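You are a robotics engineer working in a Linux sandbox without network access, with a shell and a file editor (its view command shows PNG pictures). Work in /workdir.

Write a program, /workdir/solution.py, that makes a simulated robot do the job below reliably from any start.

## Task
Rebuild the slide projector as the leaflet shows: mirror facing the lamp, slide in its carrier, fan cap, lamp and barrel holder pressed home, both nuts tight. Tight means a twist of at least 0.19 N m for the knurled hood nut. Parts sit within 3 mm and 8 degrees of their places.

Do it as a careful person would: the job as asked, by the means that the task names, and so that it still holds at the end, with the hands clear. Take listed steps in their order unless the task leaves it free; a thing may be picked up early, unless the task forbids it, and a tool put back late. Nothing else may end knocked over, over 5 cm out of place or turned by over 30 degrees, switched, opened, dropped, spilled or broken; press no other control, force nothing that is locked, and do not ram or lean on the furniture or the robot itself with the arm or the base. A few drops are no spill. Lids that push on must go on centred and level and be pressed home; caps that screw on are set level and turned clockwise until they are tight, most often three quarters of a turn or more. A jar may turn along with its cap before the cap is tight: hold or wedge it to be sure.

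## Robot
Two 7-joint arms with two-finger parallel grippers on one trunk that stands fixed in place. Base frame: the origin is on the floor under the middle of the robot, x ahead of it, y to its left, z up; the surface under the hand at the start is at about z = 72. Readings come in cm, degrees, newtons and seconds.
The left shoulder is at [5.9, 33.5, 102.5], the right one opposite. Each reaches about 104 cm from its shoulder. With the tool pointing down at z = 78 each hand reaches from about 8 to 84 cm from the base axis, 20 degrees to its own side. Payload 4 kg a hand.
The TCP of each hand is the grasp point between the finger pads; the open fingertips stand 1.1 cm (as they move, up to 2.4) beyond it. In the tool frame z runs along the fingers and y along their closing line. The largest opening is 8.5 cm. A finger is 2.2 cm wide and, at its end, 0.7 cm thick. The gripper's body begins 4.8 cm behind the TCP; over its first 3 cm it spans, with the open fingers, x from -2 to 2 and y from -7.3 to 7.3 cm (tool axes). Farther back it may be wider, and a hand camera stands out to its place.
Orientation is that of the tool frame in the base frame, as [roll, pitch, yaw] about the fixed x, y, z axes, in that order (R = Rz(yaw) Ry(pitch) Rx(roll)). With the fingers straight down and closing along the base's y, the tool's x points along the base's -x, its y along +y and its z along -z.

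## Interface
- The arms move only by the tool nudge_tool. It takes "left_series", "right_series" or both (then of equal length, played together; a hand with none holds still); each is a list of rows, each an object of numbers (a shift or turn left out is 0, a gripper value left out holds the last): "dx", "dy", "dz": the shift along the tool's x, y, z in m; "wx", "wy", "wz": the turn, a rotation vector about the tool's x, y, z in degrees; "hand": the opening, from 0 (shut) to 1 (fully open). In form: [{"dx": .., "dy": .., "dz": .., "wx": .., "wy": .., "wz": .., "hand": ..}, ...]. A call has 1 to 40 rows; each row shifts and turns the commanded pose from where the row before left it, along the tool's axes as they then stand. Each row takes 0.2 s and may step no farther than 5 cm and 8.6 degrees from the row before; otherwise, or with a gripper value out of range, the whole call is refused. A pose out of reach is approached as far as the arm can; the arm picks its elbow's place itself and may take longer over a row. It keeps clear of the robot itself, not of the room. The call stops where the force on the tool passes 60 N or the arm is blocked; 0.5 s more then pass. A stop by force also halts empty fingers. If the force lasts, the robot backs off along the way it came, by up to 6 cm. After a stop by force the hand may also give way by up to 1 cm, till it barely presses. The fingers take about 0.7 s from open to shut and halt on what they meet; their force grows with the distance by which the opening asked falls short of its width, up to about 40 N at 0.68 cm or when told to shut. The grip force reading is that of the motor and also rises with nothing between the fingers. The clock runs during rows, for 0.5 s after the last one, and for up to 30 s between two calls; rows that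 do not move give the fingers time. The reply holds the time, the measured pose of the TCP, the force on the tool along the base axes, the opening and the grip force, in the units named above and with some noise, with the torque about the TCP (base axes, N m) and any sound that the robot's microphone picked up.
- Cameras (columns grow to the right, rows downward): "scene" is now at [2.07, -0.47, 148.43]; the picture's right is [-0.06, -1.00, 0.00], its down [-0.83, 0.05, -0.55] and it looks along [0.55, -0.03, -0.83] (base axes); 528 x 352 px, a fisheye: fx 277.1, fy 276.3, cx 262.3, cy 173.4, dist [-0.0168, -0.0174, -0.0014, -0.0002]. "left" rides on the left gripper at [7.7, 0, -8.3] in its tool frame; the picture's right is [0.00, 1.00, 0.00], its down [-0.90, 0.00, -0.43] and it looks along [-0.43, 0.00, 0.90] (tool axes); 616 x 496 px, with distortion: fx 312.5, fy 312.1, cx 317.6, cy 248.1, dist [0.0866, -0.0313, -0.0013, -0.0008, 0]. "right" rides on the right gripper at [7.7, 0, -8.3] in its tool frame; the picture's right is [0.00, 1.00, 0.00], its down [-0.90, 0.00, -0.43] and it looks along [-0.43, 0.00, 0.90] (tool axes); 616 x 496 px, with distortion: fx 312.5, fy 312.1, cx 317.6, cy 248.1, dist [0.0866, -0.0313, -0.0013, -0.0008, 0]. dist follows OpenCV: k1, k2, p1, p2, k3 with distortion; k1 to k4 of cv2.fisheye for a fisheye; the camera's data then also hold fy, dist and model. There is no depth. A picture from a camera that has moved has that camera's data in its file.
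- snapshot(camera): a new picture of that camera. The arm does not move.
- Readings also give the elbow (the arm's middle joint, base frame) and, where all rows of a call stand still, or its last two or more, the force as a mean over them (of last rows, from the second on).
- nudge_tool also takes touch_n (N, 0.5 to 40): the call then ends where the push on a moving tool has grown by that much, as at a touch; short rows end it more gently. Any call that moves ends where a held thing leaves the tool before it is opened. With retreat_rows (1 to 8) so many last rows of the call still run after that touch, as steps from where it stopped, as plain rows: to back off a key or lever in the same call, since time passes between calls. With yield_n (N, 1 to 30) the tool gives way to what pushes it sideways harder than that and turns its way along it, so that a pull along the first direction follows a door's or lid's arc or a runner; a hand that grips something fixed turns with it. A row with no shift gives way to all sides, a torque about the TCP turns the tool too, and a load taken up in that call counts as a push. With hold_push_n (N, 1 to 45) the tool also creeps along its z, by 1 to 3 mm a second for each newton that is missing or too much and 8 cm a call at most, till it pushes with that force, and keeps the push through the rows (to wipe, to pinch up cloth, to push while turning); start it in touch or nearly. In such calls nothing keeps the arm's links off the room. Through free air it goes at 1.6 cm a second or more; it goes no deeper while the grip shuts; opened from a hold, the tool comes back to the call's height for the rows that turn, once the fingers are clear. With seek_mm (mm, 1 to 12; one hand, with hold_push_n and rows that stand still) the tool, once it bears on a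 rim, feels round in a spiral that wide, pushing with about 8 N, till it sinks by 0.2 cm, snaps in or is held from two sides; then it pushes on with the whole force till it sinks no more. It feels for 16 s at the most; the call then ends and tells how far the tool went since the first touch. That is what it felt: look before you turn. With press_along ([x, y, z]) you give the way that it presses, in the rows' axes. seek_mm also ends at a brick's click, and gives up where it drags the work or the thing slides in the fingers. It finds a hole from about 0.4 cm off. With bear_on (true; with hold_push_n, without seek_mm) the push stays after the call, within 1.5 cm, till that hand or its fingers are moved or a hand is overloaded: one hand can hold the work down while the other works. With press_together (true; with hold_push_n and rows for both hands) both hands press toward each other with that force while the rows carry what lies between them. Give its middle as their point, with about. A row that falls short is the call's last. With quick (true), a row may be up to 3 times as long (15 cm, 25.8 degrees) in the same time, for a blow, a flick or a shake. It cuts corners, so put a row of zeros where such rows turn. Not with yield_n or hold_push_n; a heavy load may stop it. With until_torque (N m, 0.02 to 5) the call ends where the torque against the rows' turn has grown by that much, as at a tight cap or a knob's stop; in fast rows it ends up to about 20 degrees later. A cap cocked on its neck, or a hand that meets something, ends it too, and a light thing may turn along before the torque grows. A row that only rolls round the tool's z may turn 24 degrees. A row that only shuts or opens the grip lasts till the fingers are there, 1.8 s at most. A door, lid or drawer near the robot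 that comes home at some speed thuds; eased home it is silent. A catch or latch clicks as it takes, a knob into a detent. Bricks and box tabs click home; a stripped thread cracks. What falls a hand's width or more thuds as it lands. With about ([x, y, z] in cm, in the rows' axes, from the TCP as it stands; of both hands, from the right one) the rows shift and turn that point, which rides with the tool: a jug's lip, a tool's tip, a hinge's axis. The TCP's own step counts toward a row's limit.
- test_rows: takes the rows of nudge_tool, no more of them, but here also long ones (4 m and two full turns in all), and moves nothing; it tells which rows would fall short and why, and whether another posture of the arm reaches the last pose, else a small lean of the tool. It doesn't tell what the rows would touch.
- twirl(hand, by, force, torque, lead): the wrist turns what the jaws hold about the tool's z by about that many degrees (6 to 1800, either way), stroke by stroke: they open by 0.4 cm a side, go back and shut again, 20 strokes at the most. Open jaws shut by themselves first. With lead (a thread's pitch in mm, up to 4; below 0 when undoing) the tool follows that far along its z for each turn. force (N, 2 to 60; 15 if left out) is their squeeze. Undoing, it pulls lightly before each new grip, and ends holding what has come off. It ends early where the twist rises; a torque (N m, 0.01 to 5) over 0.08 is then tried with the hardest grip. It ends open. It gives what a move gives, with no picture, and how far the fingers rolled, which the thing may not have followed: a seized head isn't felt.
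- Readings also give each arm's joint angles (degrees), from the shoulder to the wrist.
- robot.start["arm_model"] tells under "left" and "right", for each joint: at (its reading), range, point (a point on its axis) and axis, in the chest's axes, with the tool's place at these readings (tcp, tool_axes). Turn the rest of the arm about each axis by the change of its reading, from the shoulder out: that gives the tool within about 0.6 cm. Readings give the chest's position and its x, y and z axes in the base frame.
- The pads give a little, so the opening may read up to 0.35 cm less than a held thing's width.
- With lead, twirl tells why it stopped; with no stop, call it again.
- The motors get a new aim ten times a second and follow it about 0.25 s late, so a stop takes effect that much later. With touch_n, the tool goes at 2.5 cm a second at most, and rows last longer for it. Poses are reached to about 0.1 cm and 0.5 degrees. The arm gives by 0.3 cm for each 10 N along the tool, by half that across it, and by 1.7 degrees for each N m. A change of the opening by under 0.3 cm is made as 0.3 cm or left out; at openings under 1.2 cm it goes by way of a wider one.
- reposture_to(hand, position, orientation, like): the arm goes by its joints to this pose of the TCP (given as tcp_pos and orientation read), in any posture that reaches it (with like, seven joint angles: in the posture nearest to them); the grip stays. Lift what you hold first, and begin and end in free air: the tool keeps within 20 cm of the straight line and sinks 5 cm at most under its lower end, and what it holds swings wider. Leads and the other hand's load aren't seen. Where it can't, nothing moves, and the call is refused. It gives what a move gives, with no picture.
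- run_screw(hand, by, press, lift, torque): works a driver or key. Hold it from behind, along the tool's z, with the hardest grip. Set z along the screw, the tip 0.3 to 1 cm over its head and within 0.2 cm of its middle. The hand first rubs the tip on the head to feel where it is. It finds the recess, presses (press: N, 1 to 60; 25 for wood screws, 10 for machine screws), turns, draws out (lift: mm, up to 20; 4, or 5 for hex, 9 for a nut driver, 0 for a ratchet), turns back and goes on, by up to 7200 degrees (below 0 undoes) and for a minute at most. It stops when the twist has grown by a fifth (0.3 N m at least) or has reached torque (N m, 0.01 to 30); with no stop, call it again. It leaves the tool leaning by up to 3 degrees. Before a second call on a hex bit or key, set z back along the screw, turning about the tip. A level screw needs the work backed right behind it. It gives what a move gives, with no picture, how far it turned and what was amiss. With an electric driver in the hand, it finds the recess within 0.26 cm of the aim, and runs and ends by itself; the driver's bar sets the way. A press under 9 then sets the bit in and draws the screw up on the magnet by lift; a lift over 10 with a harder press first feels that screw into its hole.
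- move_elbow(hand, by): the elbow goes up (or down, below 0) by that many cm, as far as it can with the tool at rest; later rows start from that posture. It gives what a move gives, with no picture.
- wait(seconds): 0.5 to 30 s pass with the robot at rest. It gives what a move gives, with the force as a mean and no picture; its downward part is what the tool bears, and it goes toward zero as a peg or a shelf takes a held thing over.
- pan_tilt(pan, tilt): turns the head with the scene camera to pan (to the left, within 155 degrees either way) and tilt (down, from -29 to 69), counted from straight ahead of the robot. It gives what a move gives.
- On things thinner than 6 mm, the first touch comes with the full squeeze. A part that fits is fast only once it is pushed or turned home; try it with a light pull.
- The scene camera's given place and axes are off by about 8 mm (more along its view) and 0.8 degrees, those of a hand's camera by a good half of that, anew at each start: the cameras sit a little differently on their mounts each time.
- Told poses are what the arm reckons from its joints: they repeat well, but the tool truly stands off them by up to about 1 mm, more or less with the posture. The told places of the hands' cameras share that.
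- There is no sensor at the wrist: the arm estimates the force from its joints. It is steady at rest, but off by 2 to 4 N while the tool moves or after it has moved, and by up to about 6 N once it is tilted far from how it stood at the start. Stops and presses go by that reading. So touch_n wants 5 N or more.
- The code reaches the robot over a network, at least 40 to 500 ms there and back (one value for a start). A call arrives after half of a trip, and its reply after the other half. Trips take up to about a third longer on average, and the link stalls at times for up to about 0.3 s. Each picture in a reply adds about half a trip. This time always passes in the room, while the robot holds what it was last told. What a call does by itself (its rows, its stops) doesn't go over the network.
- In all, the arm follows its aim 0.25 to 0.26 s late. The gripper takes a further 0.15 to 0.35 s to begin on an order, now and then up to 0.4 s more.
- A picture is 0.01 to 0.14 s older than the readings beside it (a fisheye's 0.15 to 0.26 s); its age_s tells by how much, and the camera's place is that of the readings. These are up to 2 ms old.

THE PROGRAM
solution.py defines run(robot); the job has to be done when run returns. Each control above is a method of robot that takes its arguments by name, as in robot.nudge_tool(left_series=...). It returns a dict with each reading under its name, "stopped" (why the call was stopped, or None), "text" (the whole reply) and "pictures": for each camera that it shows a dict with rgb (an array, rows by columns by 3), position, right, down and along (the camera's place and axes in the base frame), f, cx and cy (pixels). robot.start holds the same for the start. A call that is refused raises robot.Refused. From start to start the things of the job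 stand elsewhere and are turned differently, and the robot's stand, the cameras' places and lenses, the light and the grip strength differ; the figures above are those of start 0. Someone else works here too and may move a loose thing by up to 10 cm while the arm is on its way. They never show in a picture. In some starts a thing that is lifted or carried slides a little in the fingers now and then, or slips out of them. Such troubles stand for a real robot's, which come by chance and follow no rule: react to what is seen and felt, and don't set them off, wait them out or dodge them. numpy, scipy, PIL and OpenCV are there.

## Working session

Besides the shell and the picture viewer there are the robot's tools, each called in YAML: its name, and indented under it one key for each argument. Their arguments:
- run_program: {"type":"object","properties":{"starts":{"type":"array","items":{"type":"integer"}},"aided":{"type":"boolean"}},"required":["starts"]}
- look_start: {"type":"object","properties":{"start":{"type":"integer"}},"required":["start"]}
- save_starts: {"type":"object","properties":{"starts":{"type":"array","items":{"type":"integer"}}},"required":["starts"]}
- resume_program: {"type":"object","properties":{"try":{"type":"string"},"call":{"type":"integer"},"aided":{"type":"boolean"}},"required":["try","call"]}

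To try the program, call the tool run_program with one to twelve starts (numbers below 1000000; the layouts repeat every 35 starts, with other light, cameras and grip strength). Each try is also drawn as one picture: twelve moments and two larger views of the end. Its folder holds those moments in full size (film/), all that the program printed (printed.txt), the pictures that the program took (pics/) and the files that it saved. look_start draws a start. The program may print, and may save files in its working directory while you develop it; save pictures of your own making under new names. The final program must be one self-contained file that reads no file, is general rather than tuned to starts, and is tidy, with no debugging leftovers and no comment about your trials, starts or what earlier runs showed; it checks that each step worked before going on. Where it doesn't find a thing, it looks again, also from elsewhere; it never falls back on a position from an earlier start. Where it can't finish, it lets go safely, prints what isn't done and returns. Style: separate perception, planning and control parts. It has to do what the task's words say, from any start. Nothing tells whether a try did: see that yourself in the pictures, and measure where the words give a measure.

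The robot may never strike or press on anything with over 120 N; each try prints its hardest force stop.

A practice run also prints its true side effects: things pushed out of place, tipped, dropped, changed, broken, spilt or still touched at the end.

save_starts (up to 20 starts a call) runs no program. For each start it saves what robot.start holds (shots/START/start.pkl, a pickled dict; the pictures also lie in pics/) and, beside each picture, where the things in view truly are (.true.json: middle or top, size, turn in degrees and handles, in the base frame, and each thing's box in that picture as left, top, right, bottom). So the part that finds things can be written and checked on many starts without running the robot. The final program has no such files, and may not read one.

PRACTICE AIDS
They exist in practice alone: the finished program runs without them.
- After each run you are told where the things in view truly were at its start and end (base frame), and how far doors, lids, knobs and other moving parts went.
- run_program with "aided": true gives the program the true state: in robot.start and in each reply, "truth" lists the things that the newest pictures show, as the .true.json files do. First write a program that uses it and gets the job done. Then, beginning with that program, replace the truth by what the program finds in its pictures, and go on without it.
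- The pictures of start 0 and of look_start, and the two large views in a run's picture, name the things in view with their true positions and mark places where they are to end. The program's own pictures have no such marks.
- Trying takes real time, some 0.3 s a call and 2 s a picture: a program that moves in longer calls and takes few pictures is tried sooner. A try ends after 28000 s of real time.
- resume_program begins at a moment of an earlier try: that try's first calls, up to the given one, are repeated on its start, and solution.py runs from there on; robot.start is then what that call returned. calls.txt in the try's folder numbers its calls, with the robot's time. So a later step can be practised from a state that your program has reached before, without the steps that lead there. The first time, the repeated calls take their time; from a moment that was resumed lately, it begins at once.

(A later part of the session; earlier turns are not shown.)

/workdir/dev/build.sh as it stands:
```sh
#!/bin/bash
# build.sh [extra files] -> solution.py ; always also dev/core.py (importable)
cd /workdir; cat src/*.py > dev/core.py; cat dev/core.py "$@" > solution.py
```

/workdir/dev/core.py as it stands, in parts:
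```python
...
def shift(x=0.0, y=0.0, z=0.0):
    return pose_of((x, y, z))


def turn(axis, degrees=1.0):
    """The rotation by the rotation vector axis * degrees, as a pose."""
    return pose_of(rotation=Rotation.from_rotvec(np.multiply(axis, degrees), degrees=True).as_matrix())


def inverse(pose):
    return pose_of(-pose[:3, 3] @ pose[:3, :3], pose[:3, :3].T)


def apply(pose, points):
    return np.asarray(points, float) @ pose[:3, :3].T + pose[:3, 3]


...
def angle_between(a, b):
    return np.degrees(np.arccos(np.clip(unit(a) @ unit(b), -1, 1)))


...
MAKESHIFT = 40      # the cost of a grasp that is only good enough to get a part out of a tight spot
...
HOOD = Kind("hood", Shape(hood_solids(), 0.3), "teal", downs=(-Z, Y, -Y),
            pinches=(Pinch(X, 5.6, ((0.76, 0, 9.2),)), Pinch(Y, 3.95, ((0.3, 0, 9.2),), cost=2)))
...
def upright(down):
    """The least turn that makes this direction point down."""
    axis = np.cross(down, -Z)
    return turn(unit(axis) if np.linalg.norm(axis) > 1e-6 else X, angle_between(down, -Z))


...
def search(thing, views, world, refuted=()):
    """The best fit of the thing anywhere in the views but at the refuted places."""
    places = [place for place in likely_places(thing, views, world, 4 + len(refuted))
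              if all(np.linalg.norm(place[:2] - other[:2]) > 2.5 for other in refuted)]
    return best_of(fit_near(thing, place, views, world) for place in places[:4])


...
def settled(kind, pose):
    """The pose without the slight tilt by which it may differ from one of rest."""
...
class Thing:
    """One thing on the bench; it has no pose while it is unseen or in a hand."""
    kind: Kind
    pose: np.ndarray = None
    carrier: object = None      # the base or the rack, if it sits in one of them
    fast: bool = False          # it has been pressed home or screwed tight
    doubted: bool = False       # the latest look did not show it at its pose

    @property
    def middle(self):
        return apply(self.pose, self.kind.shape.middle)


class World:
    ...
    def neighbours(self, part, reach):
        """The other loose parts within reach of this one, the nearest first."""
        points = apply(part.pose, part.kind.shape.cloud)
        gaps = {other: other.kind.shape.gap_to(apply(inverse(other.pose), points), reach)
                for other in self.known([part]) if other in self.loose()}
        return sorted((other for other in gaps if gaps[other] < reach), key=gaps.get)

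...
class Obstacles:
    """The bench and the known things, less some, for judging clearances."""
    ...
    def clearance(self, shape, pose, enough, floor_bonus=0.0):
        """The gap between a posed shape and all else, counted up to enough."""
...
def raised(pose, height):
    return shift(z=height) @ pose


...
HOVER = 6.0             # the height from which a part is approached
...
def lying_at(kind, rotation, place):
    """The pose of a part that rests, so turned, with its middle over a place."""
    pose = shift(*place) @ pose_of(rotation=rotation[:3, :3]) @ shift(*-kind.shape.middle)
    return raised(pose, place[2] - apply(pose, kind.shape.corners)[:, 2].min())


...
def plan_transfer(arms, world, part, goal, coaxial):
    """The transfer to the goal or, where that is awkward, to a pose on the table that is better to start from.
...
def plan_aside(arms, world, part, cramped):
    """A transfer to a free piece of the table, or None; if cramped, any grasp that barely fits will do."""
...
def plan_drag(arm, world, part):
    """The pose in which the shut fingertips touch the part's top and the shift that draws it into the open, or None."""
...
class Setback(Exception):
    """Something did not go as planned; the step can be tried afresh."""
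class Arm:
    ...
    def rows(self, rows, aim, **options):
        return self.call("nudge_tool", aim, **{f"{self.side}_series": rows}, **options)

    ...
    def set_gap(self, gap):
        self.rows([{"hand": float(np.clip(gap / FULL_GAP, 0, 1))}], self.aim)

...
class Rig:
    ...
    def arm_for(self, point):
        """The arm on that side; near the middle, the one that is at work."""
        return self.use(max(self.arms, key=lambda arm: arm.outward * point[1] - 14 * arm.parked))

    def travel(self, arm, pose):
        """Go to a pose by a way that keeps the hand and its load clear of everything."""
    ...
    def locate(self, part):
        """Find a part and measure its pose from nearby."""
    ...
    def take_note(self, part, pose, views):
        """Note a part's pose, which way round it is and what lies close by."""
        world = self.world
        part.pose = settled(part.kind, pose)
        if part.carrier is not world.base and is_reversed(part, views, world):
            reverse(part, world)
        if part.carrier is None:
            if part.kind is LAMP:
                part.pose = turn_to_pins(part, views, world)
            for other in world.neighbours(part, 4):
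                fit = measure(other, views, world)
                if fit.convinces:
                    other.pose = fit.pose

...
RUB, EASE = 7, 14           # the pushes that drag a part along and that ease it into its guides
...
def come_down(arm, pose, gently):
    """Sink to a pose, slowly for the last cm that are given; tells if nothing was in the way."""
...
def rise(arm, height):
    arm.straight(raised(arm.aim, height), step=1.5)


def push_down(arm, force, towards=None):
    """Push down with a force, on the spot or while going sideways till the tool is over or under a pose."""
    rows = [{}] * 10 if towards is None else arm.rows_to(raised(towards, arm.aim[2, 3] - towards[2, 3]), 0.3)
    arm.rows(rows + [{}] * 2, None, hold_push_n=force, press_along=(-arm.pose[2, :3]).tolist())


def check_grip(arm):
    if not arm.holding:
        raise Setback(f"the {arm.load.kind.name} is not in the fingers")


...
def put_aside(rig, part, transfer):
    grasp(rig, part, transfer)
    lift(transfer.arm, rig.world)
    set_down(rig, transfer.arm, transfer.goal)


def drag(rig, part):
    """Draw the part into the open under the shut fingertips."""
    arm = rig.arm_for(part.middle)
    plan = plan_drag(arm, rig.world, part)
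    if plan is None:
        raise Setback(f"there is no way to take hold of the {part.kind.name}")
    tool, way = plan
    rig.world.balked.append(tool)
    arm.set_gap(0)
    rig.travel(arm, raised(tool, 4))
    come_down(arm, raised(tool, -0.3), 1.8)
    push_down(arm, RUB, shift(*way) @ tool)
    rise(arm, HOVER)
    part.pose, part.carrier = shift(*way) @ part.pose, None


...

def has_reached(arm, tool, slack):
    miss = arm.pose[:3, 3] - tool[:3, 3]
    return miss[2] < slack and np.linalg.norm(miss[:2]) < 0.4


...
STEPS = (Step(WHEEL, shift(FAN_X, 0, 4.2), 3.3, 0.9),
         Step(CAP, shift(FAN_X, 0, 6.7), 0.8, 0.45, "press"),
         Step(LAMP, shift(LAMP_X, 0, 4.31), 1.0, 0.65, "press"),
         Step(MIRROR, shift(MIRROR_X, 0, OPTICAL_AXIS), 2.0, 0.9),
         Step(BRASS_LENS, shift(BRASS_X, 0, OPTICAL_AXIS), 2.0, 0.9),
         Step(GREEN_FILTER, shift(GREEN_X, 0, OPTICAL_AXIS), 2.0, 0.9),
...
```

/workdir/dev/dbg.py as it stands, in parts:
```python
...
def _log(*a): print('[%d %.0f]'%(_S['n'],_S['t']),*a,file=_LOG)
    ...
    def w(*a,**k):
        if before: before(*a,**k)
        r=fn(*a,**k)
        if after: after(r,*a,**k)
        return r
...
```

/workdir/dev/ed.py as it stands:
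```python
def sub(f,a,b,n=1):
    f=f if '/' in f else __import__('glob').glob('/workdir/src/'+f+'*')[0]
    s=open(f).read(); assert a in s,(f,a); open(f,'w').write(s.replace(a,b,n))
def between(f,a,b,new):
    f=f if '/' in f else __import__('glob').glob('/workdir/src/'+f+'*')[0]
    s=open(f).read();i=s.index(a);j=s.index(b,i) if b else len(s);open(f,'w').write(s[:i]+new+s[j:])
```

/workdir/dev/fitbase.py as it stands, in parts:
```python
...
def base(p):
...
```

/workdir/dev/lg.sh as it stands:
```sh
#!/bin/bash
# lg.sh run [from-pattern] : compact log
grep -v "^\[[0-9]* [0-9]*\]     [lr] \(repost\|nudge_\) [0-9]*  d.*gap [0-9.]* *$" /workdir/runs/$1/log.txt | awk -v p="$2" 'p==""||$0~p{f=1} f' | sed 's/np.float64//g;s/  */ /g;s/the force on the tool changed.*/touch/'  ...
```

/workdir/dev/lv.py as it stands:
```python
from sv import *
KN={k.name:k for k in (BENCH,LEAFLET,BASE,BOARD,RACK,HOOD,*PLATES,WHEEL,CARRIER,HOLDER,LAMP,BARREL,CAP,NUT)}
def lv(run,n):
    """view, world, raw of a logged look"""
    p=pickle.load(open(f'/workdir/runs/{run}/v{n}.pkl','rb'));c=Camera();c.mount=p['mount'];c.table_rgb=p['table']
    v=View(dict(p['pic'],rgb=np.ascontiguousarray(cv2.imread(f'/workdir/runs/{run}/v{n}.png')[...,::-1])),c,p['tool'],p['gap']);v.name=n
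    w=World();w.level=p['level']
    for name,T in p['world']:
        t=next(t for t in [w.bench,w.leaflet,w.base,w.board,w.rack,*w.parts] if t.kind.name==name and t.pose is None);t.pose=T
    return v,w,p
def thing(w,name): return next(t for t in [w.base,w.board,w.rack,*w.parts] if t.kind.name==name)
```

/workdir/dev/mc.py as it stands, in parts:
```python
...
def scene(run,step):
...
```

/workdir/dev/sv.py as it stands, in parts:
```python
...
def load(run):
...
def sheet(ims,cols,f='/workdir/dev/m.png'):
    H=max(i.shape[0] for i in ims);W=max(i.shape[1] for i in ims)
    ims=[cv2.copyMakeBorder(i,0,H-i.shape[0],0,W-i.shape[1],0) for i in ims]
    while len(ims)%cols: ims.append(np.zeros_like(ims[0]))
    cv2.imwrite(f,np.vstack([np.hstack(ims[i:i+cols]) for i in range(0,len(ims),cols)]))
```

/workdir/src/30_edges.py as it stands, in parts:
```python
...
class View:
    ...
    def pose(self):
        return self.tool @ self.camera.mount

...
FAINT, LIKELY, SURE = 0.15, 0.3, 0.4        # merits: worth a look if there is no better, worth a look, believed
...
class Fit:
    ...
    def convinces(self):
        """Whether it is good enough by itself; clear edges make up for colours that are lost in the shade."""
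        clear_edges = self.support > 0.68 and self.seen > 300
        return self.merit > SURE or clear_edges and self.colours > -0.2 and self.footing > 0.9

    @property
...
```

run_program:
  starts: [3,22]

```text
start 3: the program ran to its end; ended at 2079 s after 1243 calls; force stops 0; side effects: none; picture: runs/034_start3/film.png
truly, at the start (base frame, cm): lamp mirror middle [53.1, 40.3, 75.7], turned -106.0 degrees; brass-framed lens middle [50.5, 31.4, 75.7], turned -106.0 degrees; green heat filter middle [54.0, 43.3, 75.7], turned -106.0 degrees; steel-framed lens middle [51.4, 34.4, 75.7], turned -106.0 degrees; fan wheel middle [41.3, -16.9, 73.2], turned 102.0 degrees; slide carrier middle [41.4, 4.3, 74.3], turned 158.0 degrees; colour slide middle [52.2, 37.3, 75.7], turned -106.0 degrees; lens barrel middle [57.0, -20.9, 75.2], turned -152.0 degrees; lamp hood middle [73.3, 17.7, 76.9], turned 98.0 degrees; fan cap middle [69.0, 3.3, 72.6], turned -88.0 degrees; projector lamp middle [66.1, -21.9, 74.2], turned -108.0 degrees; barrel holder middle [75.7, 2.2, 72.7], turned 97.0 degrees; knurled hood nut middle [82.2, -28.0, 72.7], turned -95.0 degrees; knurled hood nut middle [76.1, -6.4, 72.7], turned 164.0 degrees; lens rack middle [52.2, 37.3, 73.3], turned -106.0 degrees; projector base middle [59.3, 6.8, 77.9], turned -90.0 degrees
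truly, at the end (base frame, cm): lamp mirror middle [59.5, 13.0, 78.5], turned -90.0 degrees; brass-framed lens middle [59.5, 7.3, 78.5], turned -90.0 degrees; green heat filter middle [59.5, 5.1, 78.5], turned -90.0 degrees; steel-framed lens middle [40.5, -11.5, 74.5], turned -180.0 degrees; fan wheel middle [59.5, 16.8, 77.4], turned -135.0 degrees; slide carrier middle [41.4, 4.3, 74.3], turned 158.0 degrees; colour slide middle [51.6, 4.6, 72.1], turned -1.0 degrees; lens barrel middle [57.1, -21.2, 75.2], turned -151.0 degrees; lamp hood middle [73.3, 17.7, 76.9], turned 98.0 degrees; fan cap middle [59.5, 16.8, 79.3], turned -149.0 degrees; projector lamp middle [59.5, 10.2, 78.6], turned -90.0 degrees; barrel holder middle [75.7, 2.2, 72.7], turned 97.0 degrees; glass globe middle [56.2, -51.0, 78.8], turned -90.0 degrees; lock lever middle [54.0, 52.4, 74.1], turned -90.0 degrees; lock bolt middle [54.0, 62.4, 74.8], turned -90.0 degrees; globe gasket middle [56.2, -41.2, 74.2], turned -90.0 degrees
Setback: the fan wheel slipped from the fingers.
Setback: the steel-framed lens is not in the fingers.
Setback: the steel-framed lens is not to be found.
Setback: the steel-framed lens is not to be found.
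Setback: the steel-framed lens is not to be found.
Setback: the steel-framed lens is not to be found.
Setback: the steel-framed lens is not to be found.
Setback: the steel-framed lens is not to be found.
Setback: the steel-framed lens is not to be found.
Setback: the steel-framed lens is not to be found.
Setback: the steel-framed lens is not to be found.
Not done: steel-framed lens, hood, hood nut, hood nut, slide carrier, slide, lens barrel, barrel holder.

start 22: the program ran to its end; ended at 2344 s after 1019 calls; force stops 0; side effects: none; picture: runs/034_start22/film.png
truly, at the start (base frame, cm): lamp mirror middle [56.1, 22.2, 75.7], turned -66.0 degrees; brass-framed lens middle [59.8, 13.7, 75.7], turned -66.0 degrees; green heat filter middle [54.8, 25.0, 75.7], turned -66.0 degrees; steel-framed lens middle [58.6, 16.5, 75.7], turned -66.0 degrees; fan wheel middle [79.1, -16.9, 73.2], turned -71.0 degrees; slide carrier middle [63.0, -35.8, 75.3], turned 133.0 degrees; colour slide middle [57.3, 19.4, 75.7], turned -66.0 degrees; lens barrel middle [49.5, -27.6, 74.2], turned 159.0 degrees; lamp hood middle [73.9, 13.1, 76.9], turned -94.0 degrees; fan cap middle [45.2, -18.9, 72.6], turned 143.0 degrees; projector lamp middle [77.8, -22.4, 73.2], turned 107.0 degrees; barrel holder middle [72.8, -47.9, 72.7], turned 129.0 degrees; knurled hood nut middle [48.3, -14.5, 72.7], turned -143.0 degrees; knurled hood nut middle [41.6, -34.6, 72.7], turned -108.0 degrees; lens rack middle [57.3, 19.4, 73.3], turned -66.0 degrees; projector base middle [59.3, -8.2, 77.9], turned -90.0 degrees
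truly, at the end (base frame, cm): slide carrier middle [59.6, -15.0, 77.3], turned -90.0 degrees; lens barrel middle [59.6, -20.0, 78.5], turned -90.0 degrees; lamp hood middle [59.5, -4.0, 79.9], turned -90.0 degrees; barrel holder middle [59.6, -19.4, 78.6], turned -90.0 degrees; knurled hood nut middle [63.0, 2.8, 83.6], turned 155.0 degrees; knurled hood nut middle [56.2, 2.8, 83.6], turned -132.0 degrees; lock bolt middle [54.0, 47.4, 74.8], turned -90.0 degrees; lock lever middle [54.0, 37.4, 74.1], turned -90.0 degrees; globe gasket middle [59.0, -57.8, 74.2], turned -87.0 degrees; glass globe middle [59.5, -67.6, 78.8], turned -87.0 degrees; lock parts board middle [59.5, 42.5, 72.9], turned -90.0 degrees; lock plate middle [57.8, 65.0, 76.1], turned -90.0 degrees; post cap middle [59.5, 36.5, 73.6], turned -90.0 degrees; wire guard middle [69.0, -62.1, 79.7], turned -87.0 degrees
Setback: the steel-framed lens is not in the fingers.
Setback: the steel-framed lens is not in the fingers.
The projector is rebuilt.
```

```bash
cd /workdir && for r in 3 22; do echo "## $r"; grep -h "MISCHIEF\|drag\|SETBACK\|twist_in\|aside\|Error" runs/034_start$r/log.txt | sed 's/np.float64//g;s/  */ /g' | cut -c1-170 | head -24; done; dev/lg.sh 034_start3 "== steel" 180 | head -60
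```

```text
## 3
[90 208] MISCHIEF mirror wanted [ 3.95 -0. -0. ] got [ 3.42 -0.06 0.35] in base [-7.56 -8.65 0.68] down [ 0.98 -0.15 -0.14]
[104 231] MISCHIEF mirror wanted [ 0.47 -0. -0. ] got [ 0.04 -0. -0.37] in base [-7.56 -8.61 0.31] down [ 1. -0. -0.]
[119 256] MISCHIEF mirror wanted [ 0.48 -0. -0. ] got [ 0.19 -0.09 0.41] in base [-7.46 -8.42 0.72] down [ 0.97 -0.16 0.18]
[164 333] MISCHIEF slide wanted [ 4.54 -0. -0. ] got [ 4.57 -0.15 -0.06] in base [ 2.19 -7.89 0.14] down [-1. -0. 0.]
[211 422] MISCHIEF steel-framed lens wanted [ 3.89 -0. -0. ] got [ 3.73 -0.2 0.03] in base [12. -8.39 0.35] down [-1. 0. 0.]
[217 431] MISCHIEF no way fan cap
[225 453] MISCHIEF no way hood nut
[244 490] !! SETBACK the fan wheel slipped from the fingers
[381 742] - twist_in
[583 1108] aside steel-framed lens True None
[583 1108] drag steel-framed lens ('lean 0 cam +0.0 hd -120', array([51.1, -5.2, 75. ]), array([-4., 0., 0.]))
[613 1173] !! SETBACK the steel-framed lens is not in the fingers
[684 1267] !! SETBACK the steel-framed lens is not to be found
[754 1372] !! SETBACK the steel-framed lens is not to be found
[823 1471] !! SETBACK the steel-framed lens is not to be found
[892 1569] !! SETBACK the steel-framed lens is not to be found
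[962 1671] !! SETBACK the steel-framed lens is not to be found
[1032 1773] !! SETBACK the steel-framed lens is not to be found
[1101 1870] !! SETBACK the steel-framed lens is not to be found
[1171 1972] !! SETBACK the steel-framed lens is not to be found
[1241 2073] !! SETBACK the steel-framed lens is not to be found
## 22
[92 223] MISCHIEF mirror wanted [ 3.72 0.01 -0. ] got [ 3.37 -0.07 -0.03] in base [-7.96 -8.3 0.25] down [1. 0. 0.]
[111 259] !! SETBACK the robot refused a move (it found no way there; nothing moved)
[112 264] !! SETBACK the robot refused a move (it found no way there; nothing moved)
[128 293] MISCHIEF no tool slide
[135 317] !! SETBACK the robot refused a move (it found no way there; nothing moved)
[177 394] MISCHIEF steel-framed lens wanted [-4.02 -0.01 0. ] got [-3.75 0.05 0.01] in base [4.15 8.42 0.27] down [ 1. 0. -0.]
[184 405] MISCHIEF no way fan cap
[190 416] MISCHIEF no way hood nut
[305 635] - twist_in
[359 755] aside mirror True ('right', (41.7), (5.0))
[383 793] aside mirror True ('right', (41.8), (5.0))
[525 1062] aside steel-framed lens True None
[525 1062] drag steel-framed lens ('lean 0 cam +0.0 hd -60', array([ 67.9, -12.3, 75. ]), array([4., 0., 0.]))
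[564 1140] aside steel-framed lens True ('right', (42.3), (5.0))
[571 1159] !! SETBACK the steel-framed lens is not in the fingers
[580 1170] aside steel-framed lens True ('right', (42.3), (5.0))
[587 1186] !! SETBACK the steel-framed lens is not in the fingers
[596 1198] aside steel-framed lens True ('right', (42.6), (5.0))
[620 1241] aside steel-framed lens True ('right', (42.4), (5.0))
[576 1094] == steel-framed lens real 484
[583 1108] refine [580, 583] sup 0.78 seen 1433 col 0.61 ft 1.0 m 0.83 [-0.01 0.02 -0.04 0.97 -0.43 -0.02]
[583 1108] near sup 0.79 seen 1518 col 0.61 ft 1.0 m 0.84 [ 51.13 -5.19 72.3 64.48 73.05 -62.74]
[583 1108] located steel-framed lens [ 51.13 -5.19 72.3 63.56 72.76 -63.56] off goal [-8.41 -8.09 -6.25] 90.3 
[583 1108] plan True None
[583 1108] aside steel-framed lens True None
[583 1108] drag steel-framed lens ('lean 0 cam +0.0 hd -120', array([51.1, -5.2, 75. ]), array([-4., 0., 0.]))
[586 1118] l nudge_ 2 {'touch_n': 12} d [-0.01 0.04 -2.49] miss [ 0.02 -0. 0.01 0.09 -0.05 0. ] F [0.3 1.4 0.3] gap 0.0 
[587 1121] l nudge_ 8 {'touch_n': 7} d [ 0.02 -0.01 -1.53] miss [ 0.04 -0.01 0.28 0.09 -0.05 0. ] F [-0.3 1.9 5.6] gap 0.0 
[588 1124] l nudge_ 16 {'hold_push_n': 7} d [-3.82 -0.01 0. ] miss None F [3.3 0.2 6.8] gap 0.0 left_mean force=[3.26, 0.19, 6.85]
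[589 1126] == steel-framed lens real 503
[596 1136] refine [593, 596] sup 0.83 seen 1519 col 0.65 ft 1.0 m 0.88 [ 0.15 0.01 0.01 0.79 -0.35 -0.05]
[596 1136] near sup 0.83 seen 1526 col 0.65 ft 1.0 m 0.88 [ 47.27 -5.17 72.31 64.33 73.02 -62.95]
[596 1136] located steel-framed lens [ 47.27 -5.17 72.31 63.6 72.74 -63.6 ] off goal [-12.26 -8.07 -6.24] 90.3 
[596 1136] plan False ('right', (8.6), (5.0), 'lean 45 cam +0.7 hd 98', 'lean 45 cam -0.7 hd -0')
[596 1136] - grasp
[601 1151] refine [601] sup 0.91 seen 660 col 0.78 ft 1.0 m 0.92 [-0.07 -0.04 0.01 0.17 0.03 0.16]
[603 1155] r nudge_ 4 {'touch_n': 12} d [-0.19 0.05 -4.81] miss [-0.1 0.06 0.03 0.11 -0.06 -0.2 ] F [ 1.9 -0.4 0.6] gap 6.22 
[604 1157] r nudge_ 5 {'touch_n': 7} d [ 0.12 -0.11 -1.25] miss [ 0.02 -0.05 -0.02 0.01 -0.07 -0.2 ] F [-1.2 0.1 2.2] gap 6.22 
[606 1161] r nudge_ 3 {'touch_n': 14} d [-0.09 0.02 3.97] miss [-0.05 -0.02 0.05 0.1 0.01 -0.23] F [ 1. 0.5 -2.4] gap 5.0 
[608 1162] hand v608 sup 0.86 seen 848 col 0.00 ft 1.0 m 0.40 [ 0.09 -0.01 0.06 0.05 0.01 0.01] 
[608 1162] - set_down
[613 1173] !! SETBACK the steel-framed lens is not in the fingers
[613 1173] - clear_hand
[615 1176] == steel-framed lens real 530
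[622 1187] refine [619, 622] sup 0.76 seen 1268 col -0.27 ft 1.0 m 0.17 [-0.01 0.01 0.01 0.1 -0.31 -0.11]
[622 1187] near sup 0.00 seen 0 col 0.00 ft 1.0 m 0.00 None
[622 1187] rack steel-framed lens sup 0.00 seen 0 col 0.00 ft 1.0 m 0.00
[622 1187] near sup 0.01 seen 281 col 0.70 ft 1.0 m 0.00 [ 41.61 -40.69 72.26 -119.69 15.69 119.01]
[622 1187] near sup 0.00 seen 0 col 0.00 ft 1.0 m 0.00 None
[622 1187] near sup 0.00 seen 0 col 0.00 ft 1.0 m 0.00 None
[622 1187] near sup 0.00 seen 0 col 0.00 ft 1.0 m 0.00 None
[622 1187] search steel-framed lens sup 0.01 seen 281 col 0.70 ft 1.0 m 0.00 [ 41.61 -40.69 72.26 -119.69 15.69 119.01]
[647 1221] rack steel-framed lens sup 0.17 seen 812 col -0.73 ft 1.0 m 0.00
[647 1221] search steel-framed lens sup 0.07 seen 433 col 0.10 ft 1.0 m 0.04 [ 95.95 -21.36 74.42 -0.62 1.43 55.76]
[684 1267] rack steel-framed lens sup 0.17 seen 834 col -0.79 ft 1.0 m 0.00
[684 1267] search steel-framed lens sup 0.25 seen 170 col 0.24 ft 0.4 m 0.06 [ 97.54 -16.26 72.65 4.25 90.49 -6.08]
[684 1267] !! SETBACK the steel-framed lens is not to be found
[684 1267] - clear_hand
[685 1270] == steel-framed lens real 580
[710 1300] rack steel-framed lens sup 0.20 seen 813 col -0.75 ft 1.0 m 0.00
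[710 1300] search steel-framed lens sup 0.73 seen 753 col -0.08 ft 1.0 m 0.28 [ 40.5 -11.48 74.46 0.01 0.16 0.34]
[717 1318] refine [714, 717] sup 0.75 seen 1266 col -0.26 ft 1.0 m 0.17 [ 0.01 -0. 0.01 0.19 -0.27 -0.32]
[717 1318] near sup 0.00 seen 0 col 0.00 ft 1.0 m 0.00 None
[717 1318] rack steel-framed lens sup 0.00 seen 0 col 0.00 ft 1.0 m 0.00
[717 1318] near sup 0.00 seen 290 col 0.65 ft 1.0 m 0.00 [ 41.17 -40.26 72.27 -101.08 41.7 100.69]
[717 1318] near sup 0.00 seen 0 col 0.00 ft 1.0 m 0.00 None
[717 1318] near sup 0.75 seen 1291 col -0.26 ft 1.0 m 0.17 [ 40.51 -11.48 74.47 0.17 0.32 -179.98]
[717 1318] near sup 0.00 seen 0 col 0.00 ft 1.0 m 0.00 None
[717 1318] search steel-framed lens sup 0.75 seen 1291 col -0.26 ft 1.0 m 0.17 [ 40.51 -11.48 74.47 0.17 0.32 -179.98]
[754 1372] rack steel-framed lens sup 0.17 seen 833 col -0.80 ft 1.0 m 0.00
[754 1372] search steel-framed lens sup 0.14 seen 229 col 0.39 ft 0.8 m 0.08 [ 97.48 -16.86 72.29 65.68 71.82 -66.02]
[754 1372] !! SETBACK the steel-framed lens is not to be found
[754 1372] - clear_hand
[755 1375] == steel-framed lens real 634
[780 1405] rack steel-framed lens sup 0.20 seen 814 col -0.74 ft 1.0 m 0.00
[780 1405] search steel-framed lens sup 0.72 seen 753 col -0.09 ft 1.0 m 0.27 [ 40.52 -11.48 74.48 -0.65 0.74 -179.88]
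[786 1417] refine [783, 786] sup 0.78 seen 1239 col -0.27 ft 1.0 m 0.17 [ 0. 0.01 -0. -0.44 -0.55 -0.09]
[786 1417] near sup 0.00 seen 0 col 0.00 ft 1.0 m 0.00 None
[786 1417] rack steel-framed lens sup 0.00 seen 0 col 0.00 ft 1.0 m 0.00
```

```bash
cd /workdir && sed -n '/^\[608 /,/^\[616 /p' runs/034_start3/log.txt | sed 's/np.float64//g;s/  */ /g' | cut -c1-200; echo; dev/lg.sh 034_start22 "== steel" 180 | sed -n '8,48p'; cd dev; python3 - <<'E'
from lv import *
g=lambda r,n:cv2.resize((255*(lv(r,n)[0].rgb[...,::-1]/255.)**.8).astype(np.uint8),None,fx=.7,fy=.7,interpolation=cv2.INTER_AREA)
sheet([g('034_start3',n) for n in (608,613,619,622)]+[g('034_start22',n) for n in (564,571) if os.path.exists(f'/workdir/runs/034_start22/v{n}.png')],3)
E
```

```text
[608 1162] hand v608 sup 0.86 seen 848 col 0.00 ft 1.0 m 0.40 [ 0.09 -0.01 0.06 0.05 0.01 0.01] 
[608 1162] - set_down
[609 1163] r nudge_ 2 d [-0.11 -0.03 6.55] miss [-0.11 -0.03 0.05 -0.09 -0.08 -0.07] F [-0.4 0.7 -1.4] gap 5.0 
[610 1171] r repost 0 d [-4.98 -4.2 -0.1 ] miss [ 0.03 -0.02 -0.05 0.09 0.09 -0.01] F [ 1.1 -0.2 -2.8] gap 5.0 
[611 1172] r nudge_ 1 d [-0.01 0.03 -3.96] miss [ 0.02 0.01 -0.01 0.09 0.09 0.09] F [ 0.4 -1.5 -1. ] gap 4.92 
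[613 1173] !! SETBACK the steel-framed lens is not in the fingers
[613 1173] - clear_hand
[614 1174] r nudge_ 1 d [0. 0. 0.] miss [0. 0. 0. 0. 0. 0.] F [ 0.5 -1.5 -0.8] gap 5.7 
[615 1176] r nudge_ 3 d [-0.02 0.03 3.99] miss [-0.02 0.03 -0.01 0.07 -0.1 -0.17] F [ 0.8 -0.2 -3.6] gap 5.7 
[615 1176] == steel-framed lens real 530
[616 1177] r nudge_ 1 d [0.01 0.01 0.02] miss [-0.01 0.04 0.01 0.07 -0.1 -0.07] F [ 0.9 -0.2 -3.6] gap 8.47 

[528 1073] r nudge_ 2 {'touch_n': 12} d [-0.07 0.03 -2.54] miss [-0.02 0.02 -0.06 0.22 0.01 -0.1 ] F [-0.5 -0.3 -0.6] gap 0.0 
[529 1076] r nudge_ 8 {'touch_n': 7} d [ 0.04 -0.01 -1.52] miss [ 0.02 0.01 0.22 0.14 -0.04 -0.1 ] F [-1.6 0. 1.6] gap 0.0 
[530 1079] r nudge_ 16 {'hold_push_n': 7} d [4.18 0.12 0.01] miss None F [-1.7 0. 6.5] gap 0.0 right_mean force=[-1.44, 0.11, 6.78]
[531 1081] == steel-framed lens real 478
[538 1094] refine [535, 538] sup 0.85 seen 1424 col 0.58 ft 1.0 m 0.88 [ 0.18 0.1 -0. 0.35 0.29 0.08]
[538 1094] near sup 0.85 seen 1433 col 0.58 ft 1.0 m 0.88 [ 72.12 -12.19 72.27 4.74 90.23 -4.21]
[538 1094] located steel-framed lens [ 72.12 -12.19 72.27 4.47 89.92 -4.47] off goal [12.53 -0.02 -6.19] 116.8 
[538 1094] plan False ('right', (4.5), (5.0), 'lean 0 cam +0.0 hd -6', 'lean 0 cam +0.0 hd 0')
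[538 1094] - grasp
[541 1106] refine [541] sup 0.81 seen 688 col 0.56 ft 1.0 m 0.79 [ 0.03 -0.01 0.02 0.16 -0.12 -0.15]
[543 1110] r nudge_ 4 {'touch_n': 12} d [ 0.02 -0.09 -4.69] miss [ 0.03 -0.06 0.08 0.1 -0.01 0.04] F [-0.3 -0.1 -1.5] gap 6.21 
[544 1111] r nudge_ 5 {'touch_n': 7} d [-0.06 0.06 -1.29] miss [-0.03 -0. -0.01 0.1 -0.01 0.04] F [-0.3 0.3 -1.2] gap 6.21 
[546 1115] r nudge_ 3 {'touch_n': 14} d [0.04 0.08 3.99] miss [ 0.04 0.05 0.06 0.19 -0.12 0.04] F [ 0. -0.3 -3. ] gap 5.0 
[548 1116] hand v548 sup 0.75 seen 798 col 0.00 ft 1.0 m 0.35 [ 0.01 0. 0.01 -0.08 -0.05 -0.02] 
[548 1116] - set_down
[553 1124] hand v553 sup 0.77 seen 807 col 0.00 ft 1.0 m 0.36 [ 0. 0. 0. -0.05 0.01 0.04] 
[554 1126] r nudge_ 3 {'touch_n': 12} d [ 0.02 0.02 -3.23] miss [ 0.04 0.04 -0.04 -0.03 0.14 0.18] F [-0.3 -0.7 -1.2] gap 5.0 
[555 1128] r nudge_ 5 {'touch_n': 7} d [ 0.02 -0.01 -0.73] miss [ 0.06 0.03 0.33 -0.03 0.14 0.18] F [-1.5 0. -0.3] gap 5.0 touch
[555 1128] part in base frame [ -8.27 -18.55 0.42 -69.55 69.24 69.41]
[555 1128] - let_go
[557 1131] == steel-framed lens real 505
[564 1140] refine [561, 564] sup 0.83 seen 1326 col 0.47 ft 1.0 m 0.77 [-0.04 -0.01 -0.11 -0.12 0.18 0. ]
[564 1140] near sup 0.83 seen 1321 col 0.47 ft 1.0 m 0.77 [ 41.01 0.01 72.26 126.76 0.04 -127.47]
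[564 1140] located steel-framed lens [41.01 0.01 72.26 -0.15 90. 0.15] off goal [-18.58 12.18 -6.2 ] 120.1 
[564 1140] plan True None
[564 1140] aside steel-framed lens True ('right', (42.3), (5.0))
[564 1140] - grasp
[567 1151] refine [567] sup 0.81 seen 682 col 0.67 ft 1.0 m 0.82 [ 0. 0.02 0.03 0.15 -0.14 -0.05]
[569 1155] r nudge_ 4 {'touch_n': 12} d [-0.05 -0.08 -4.81] miss [-0.08 -0.06 -0.01 -0. 0.1 -0.04] F [-0.4 -0.1 -1.3] gap 5.48 
[570 1157] r nudge_ 5 {'touch_n': 7} d [ 0.08 0.03 -1.23] miss [ 0. -0.03 -0.04 -0. 0.1 -0.04] F [-0.4 0.5 -0.9] gap 5.48 
[571 1159] !! SETBACK the steel-framed lens is not in the fingers
[571 1159] - clear_hand
[573 1162] == steel-framed lens real 522
[580 1170] refine [577, 580] sup 0.16 seen 1376 col -0.09 ft 1.0 m 0.06 [ 0. -0.12 -0.11 2.13 0.3 4.72]
[580 1170] near sup 0.78 seen 1498 col 0.58 ft 1.0 m 0.82 [ 40.91 2.61 72.27 64.86 72.17 -64.23]
[580 1170] located steel-framed lens [ 40.91 2.61 72.27 64.55 72.19 -64.55] off goal [-18.68 14.78 -6.19] 90.2 
[580 1170] plan True None
[580 1170] aside steel-framed lens True ('right', (42.3), (5.0))
[580 1170] - grasp
[583 1178] refine [583] sup 0.76 seen 743 col 0.65 ft 1.0 m 0.77 [-0.02 -0. -0.01 -0.05 0.04 0.01]
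[585 1182] r nudge_ 4 {'touch_n': 12} d [-0.03 -0.01 -4.9 ] miss [-0.03 0.02 -0.05 0.08 0.21 -0.11] F [-1. -0.7 -1.4] gap 5.51 
```

View /workdir/dev/m.png

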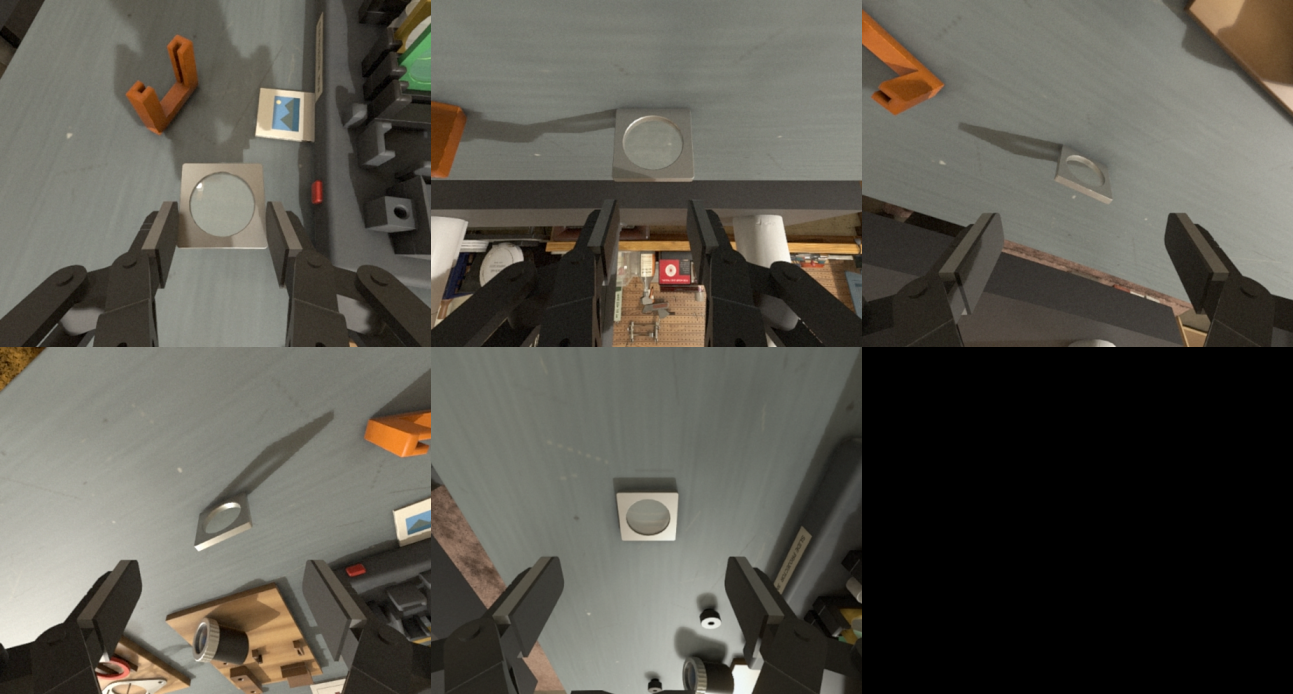

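```bash
cd /workdir && python3 - <<'E'
import glob,re,numpy as np
for f in sorted(glob.glob('runs/02[3-9]*/log.txt')+glob.glob('runs/03[0-3]*/log.txt')):
    k=''
    for l in open(f):
        m=re.search(r'== (.*) real',l)
        if m:k=m[1]
        m=re.search(r'(refine \[\d+, \d+\]|near|search [a-z -]*|leaning [a-z -]*) sup ([\d.]+) seen (\d+) col ([-\d.]+) ft ([\d.]+) m ([\d.]+)',l)
        if m and float(m[2])>0.6 and int(m[3])>300 and float(m[4])<-0.1: print(f.split('/')[1],k,'|',' '.join(l.split())[:130])
E
python3 - <<'E'
import pickle
print(pickle.load(open('/workdir/runs/034_start22/v564.pkl','rb'))['level'],pickle.load(open('/workdir/runs/034_start3/v596.pkl','rb'))['level'])
E
```

```text
023_start12 slide | [519 1367] refine [516, 519] sup 0.90 seen 949 col -0.12 ft 1.0 m 0.32 [ 0.02 -0.02 0.08 -0.25 0.22 -0. ]
023_start14 slide | [552 1492] refine [549, 552] sup 0.84 seen 1003 col -0.15 ft 1.0 m 0.28 [ 0.03 0.03 0.05 0.36 0.2 -0.19]
024_start17 slide | [528 1428] refine [525, 528] sup 0.85 seen 1057 col -0.11 ft 1.0 m 0.32 [-0.01 -0. 0.02 0.1 -0.05 -0.05]
026_start27 slide | [651 1806] refine [648, 651] sup 0.77 seen 942 col -0.14 ft 1.0 m 0.26 [ 0.01 0.04 0. 0.64 0.65 -0.33]
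026_start28 steel-framed lens | [357 641] search steel-framed lens sup 0.76 seen 694 col -0.13 ft 1.0 m 0.26 [ 57.96 13.3 75.69 0.82 -0.49 -89.43]
72.022416747253 71.9927644678357
```

```bash
cd /workdir/dev && python3 - <<'E'
from ed import *
sub('30','''        clear_edges = self.support > 0.68 and self.seen > 300
        return self.merit > SURE or clear_edges and self.colours > -0.2 and self.footing > 0.9
''','''        clear_edges = self.support > 0.68 and self.seen > 300 and self.footing > 0.9
        return self.merit > SURE or clear_edges and self.colours > -0.1 - 0.35 * min(self.seen / 1000, 1)
''')
sub('75','''        part.pose = settled(part.kind, pose)
''','''        pose = settled(part.kind, pose)
        part.pose = raised(pose, max(world.level - apply(pose, part.kind.shape.corners)[:, 2].min(), 0))
''')
sub('45','''    doubted: bool = False       # the latest look did not show it at its pose
''','''    doubted: bool = False       # the latest look did not show it at its pose
    rescues: int = 0            # how often it was tried to get it out of a tight spot
''')
between('80','def drag(','def has_reached','''def drag(rig, arm, part, tool, way):
    """Draw the part along under the shut fingertips."""
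    rig.world.balked.append(tool)
    arm.set_gap(0)
    rig.travel(arm, raised(tool, 4))
    come_down(arm, raised(tool, -0.3), 1.8)
    push_down(arm, RUB, shift(*way) @ tool)
    rise(arm, HOVER)
    part.pose, part.carrier = shift(*way) @ part.pose, None


def make_room(rig, part):
    """Put aside a loose part that crowds this one, or the part itself; dragging takes turns with makeshift grasps."""
    world = rig.world
    for other in world.neighbours(part, 2.5):
        rig.locate(other)
        transfer = plan_aside(rig.arms, world, other, cramped=False)
        if transfer is not None:
            return put_aside(rig, other, transfer)
    transfer, arm = plan_aside(rig.arms, world, part, cramped=True), rig.arm_for(part.middle)
    part.rescues += 1
    if transfer is None or transfer.cost > MAKESHIFT and (part.rescues + part.kind.rolls) % 2:
        plan = plan_drag(arm, world, part)
        if plan is not None:
            return drag(rig, arm, part, *plan)
    if transfer is None:
        raise Setback(f"there is no way to take hold of the {part.kind.name}")
    return put_aside(rig, part, transfer)


''')
E
./build.sh dev/dbg.py dev/x2.py; cat > t24.py <<'E'
"""flat plates in the open: is there a plan?"""
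from mc import *
rng=np.random.default_rng(1);t0=time.time()
for run,step in (('030_start148',4),('030_start152',11),('030_start157',3),('029_start141',11)):
    rig,part=scene(run,step);w=rig.world;k=part.kind;goal=w.base.pose@STEPS[step].seat;ob=Obstacles(w,[part]);out=[]
    while len(out)<10:
        T=lying_at(k,turn(Z,rng.uniform(0,360))@upright(X*rng.choice((-1,1))),np.r_[rng.uniform(37,75),rng.uniform(-25,40),w.level])
        if ob.clearance(k.shape,T,3,floor_bonus=4)<3: continue
        part.pose=T;tr,final=plan_transfer(rig.arms,w,part,goal,False)
        out.append(tr and (final,round(tr.cost,1),round(angle_between(tr.goal[:3,2],Z))))
    print(k.name,[o and (o[0],float(o[1]),o[2]) for o in out],'%.0fs'%(time.time()-t0),flush=True)
E
python3 t24.py
```

```text
brass-framed lens [(False, 5.2, 90), None, (True, 10.0, 0), (False, 4.1, 90), (True, 8.3, 0), (True, 8.5, 0), (False, 3.8, 90), (False, 3.7, 90), (False, 8.9, 0), (True, 8.8, 0)] 14s
slide [(False, 3.7, 90), (False, 11.1, 0), (False, 9.1, 0), (False, 11.0, 0), (False, 11.2, 0), (False, 9.6, 0), (False, 8.8, 0), (False, 8.5, 0), (False, 9.3, 0), (False, 11.6, 0)] 46s
mirror [(True, 9.0, 0), (False, 10.2, 0), (False, 4.0, 90), (False, 4.0, 90), (True, 8.0, 0), (False, 9.9, 0), (False, 9.3, 0), (False, 9.7, 0), (False, 3.9, 90), (True, 8.6, 0)] 62s
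slide [(False, 9.2, 0), (False, 10.9, 0), (False, 10.8, 0), (False, 13.0, 0), (False, 3.7, 90), (False, 9.7, 0), (False, 12.6, 0), (False, 13.9, 0), (False, 8.5, 0), (False, 4.2, 90)] 96s
```

```bash
cd /workdir/dev && cat > x3.py <<'E'

# ---- experiment: let go of parts over or near the base, to try the recovery
_insert=insert;_dropped=set()
def insert(rig,arm,goal,step):
    w=rig.world;rng=np.random.default_rng(int(abs(w.base.pose[:2,3]).sum()*1000)+STEPS.index(step))
    if step not in _dropped and step.kind is not HOOD and rng.random()<0.5:
        _dropped.add(step);tool=shift(*rng.uniform(-8,8,2))@goal@inverse(arm.hold);ob=Obstacles(w)
        h=next((h for h in np.arange(4,20,0.5) if ob.clearance(arm.body,raised(tool,h),2.5)>=2.5),20)
        rig.travel(arm,raised(tool,h))
        _log('MISCHIEF drop',step.kind.name,apply(inverse(w.base.pose)@arm.pose@arm.hold,step.kind.shape.middle).round(1))
        arm.set_gap(arm.width+1.5);arm.rows([{}]*5,arm.aim);check_grip(arm)
    _insert(rig,arm,goal,step)
E
./build.sh dev/dbg.py dev/x3.py
```

```text
(no output)
```

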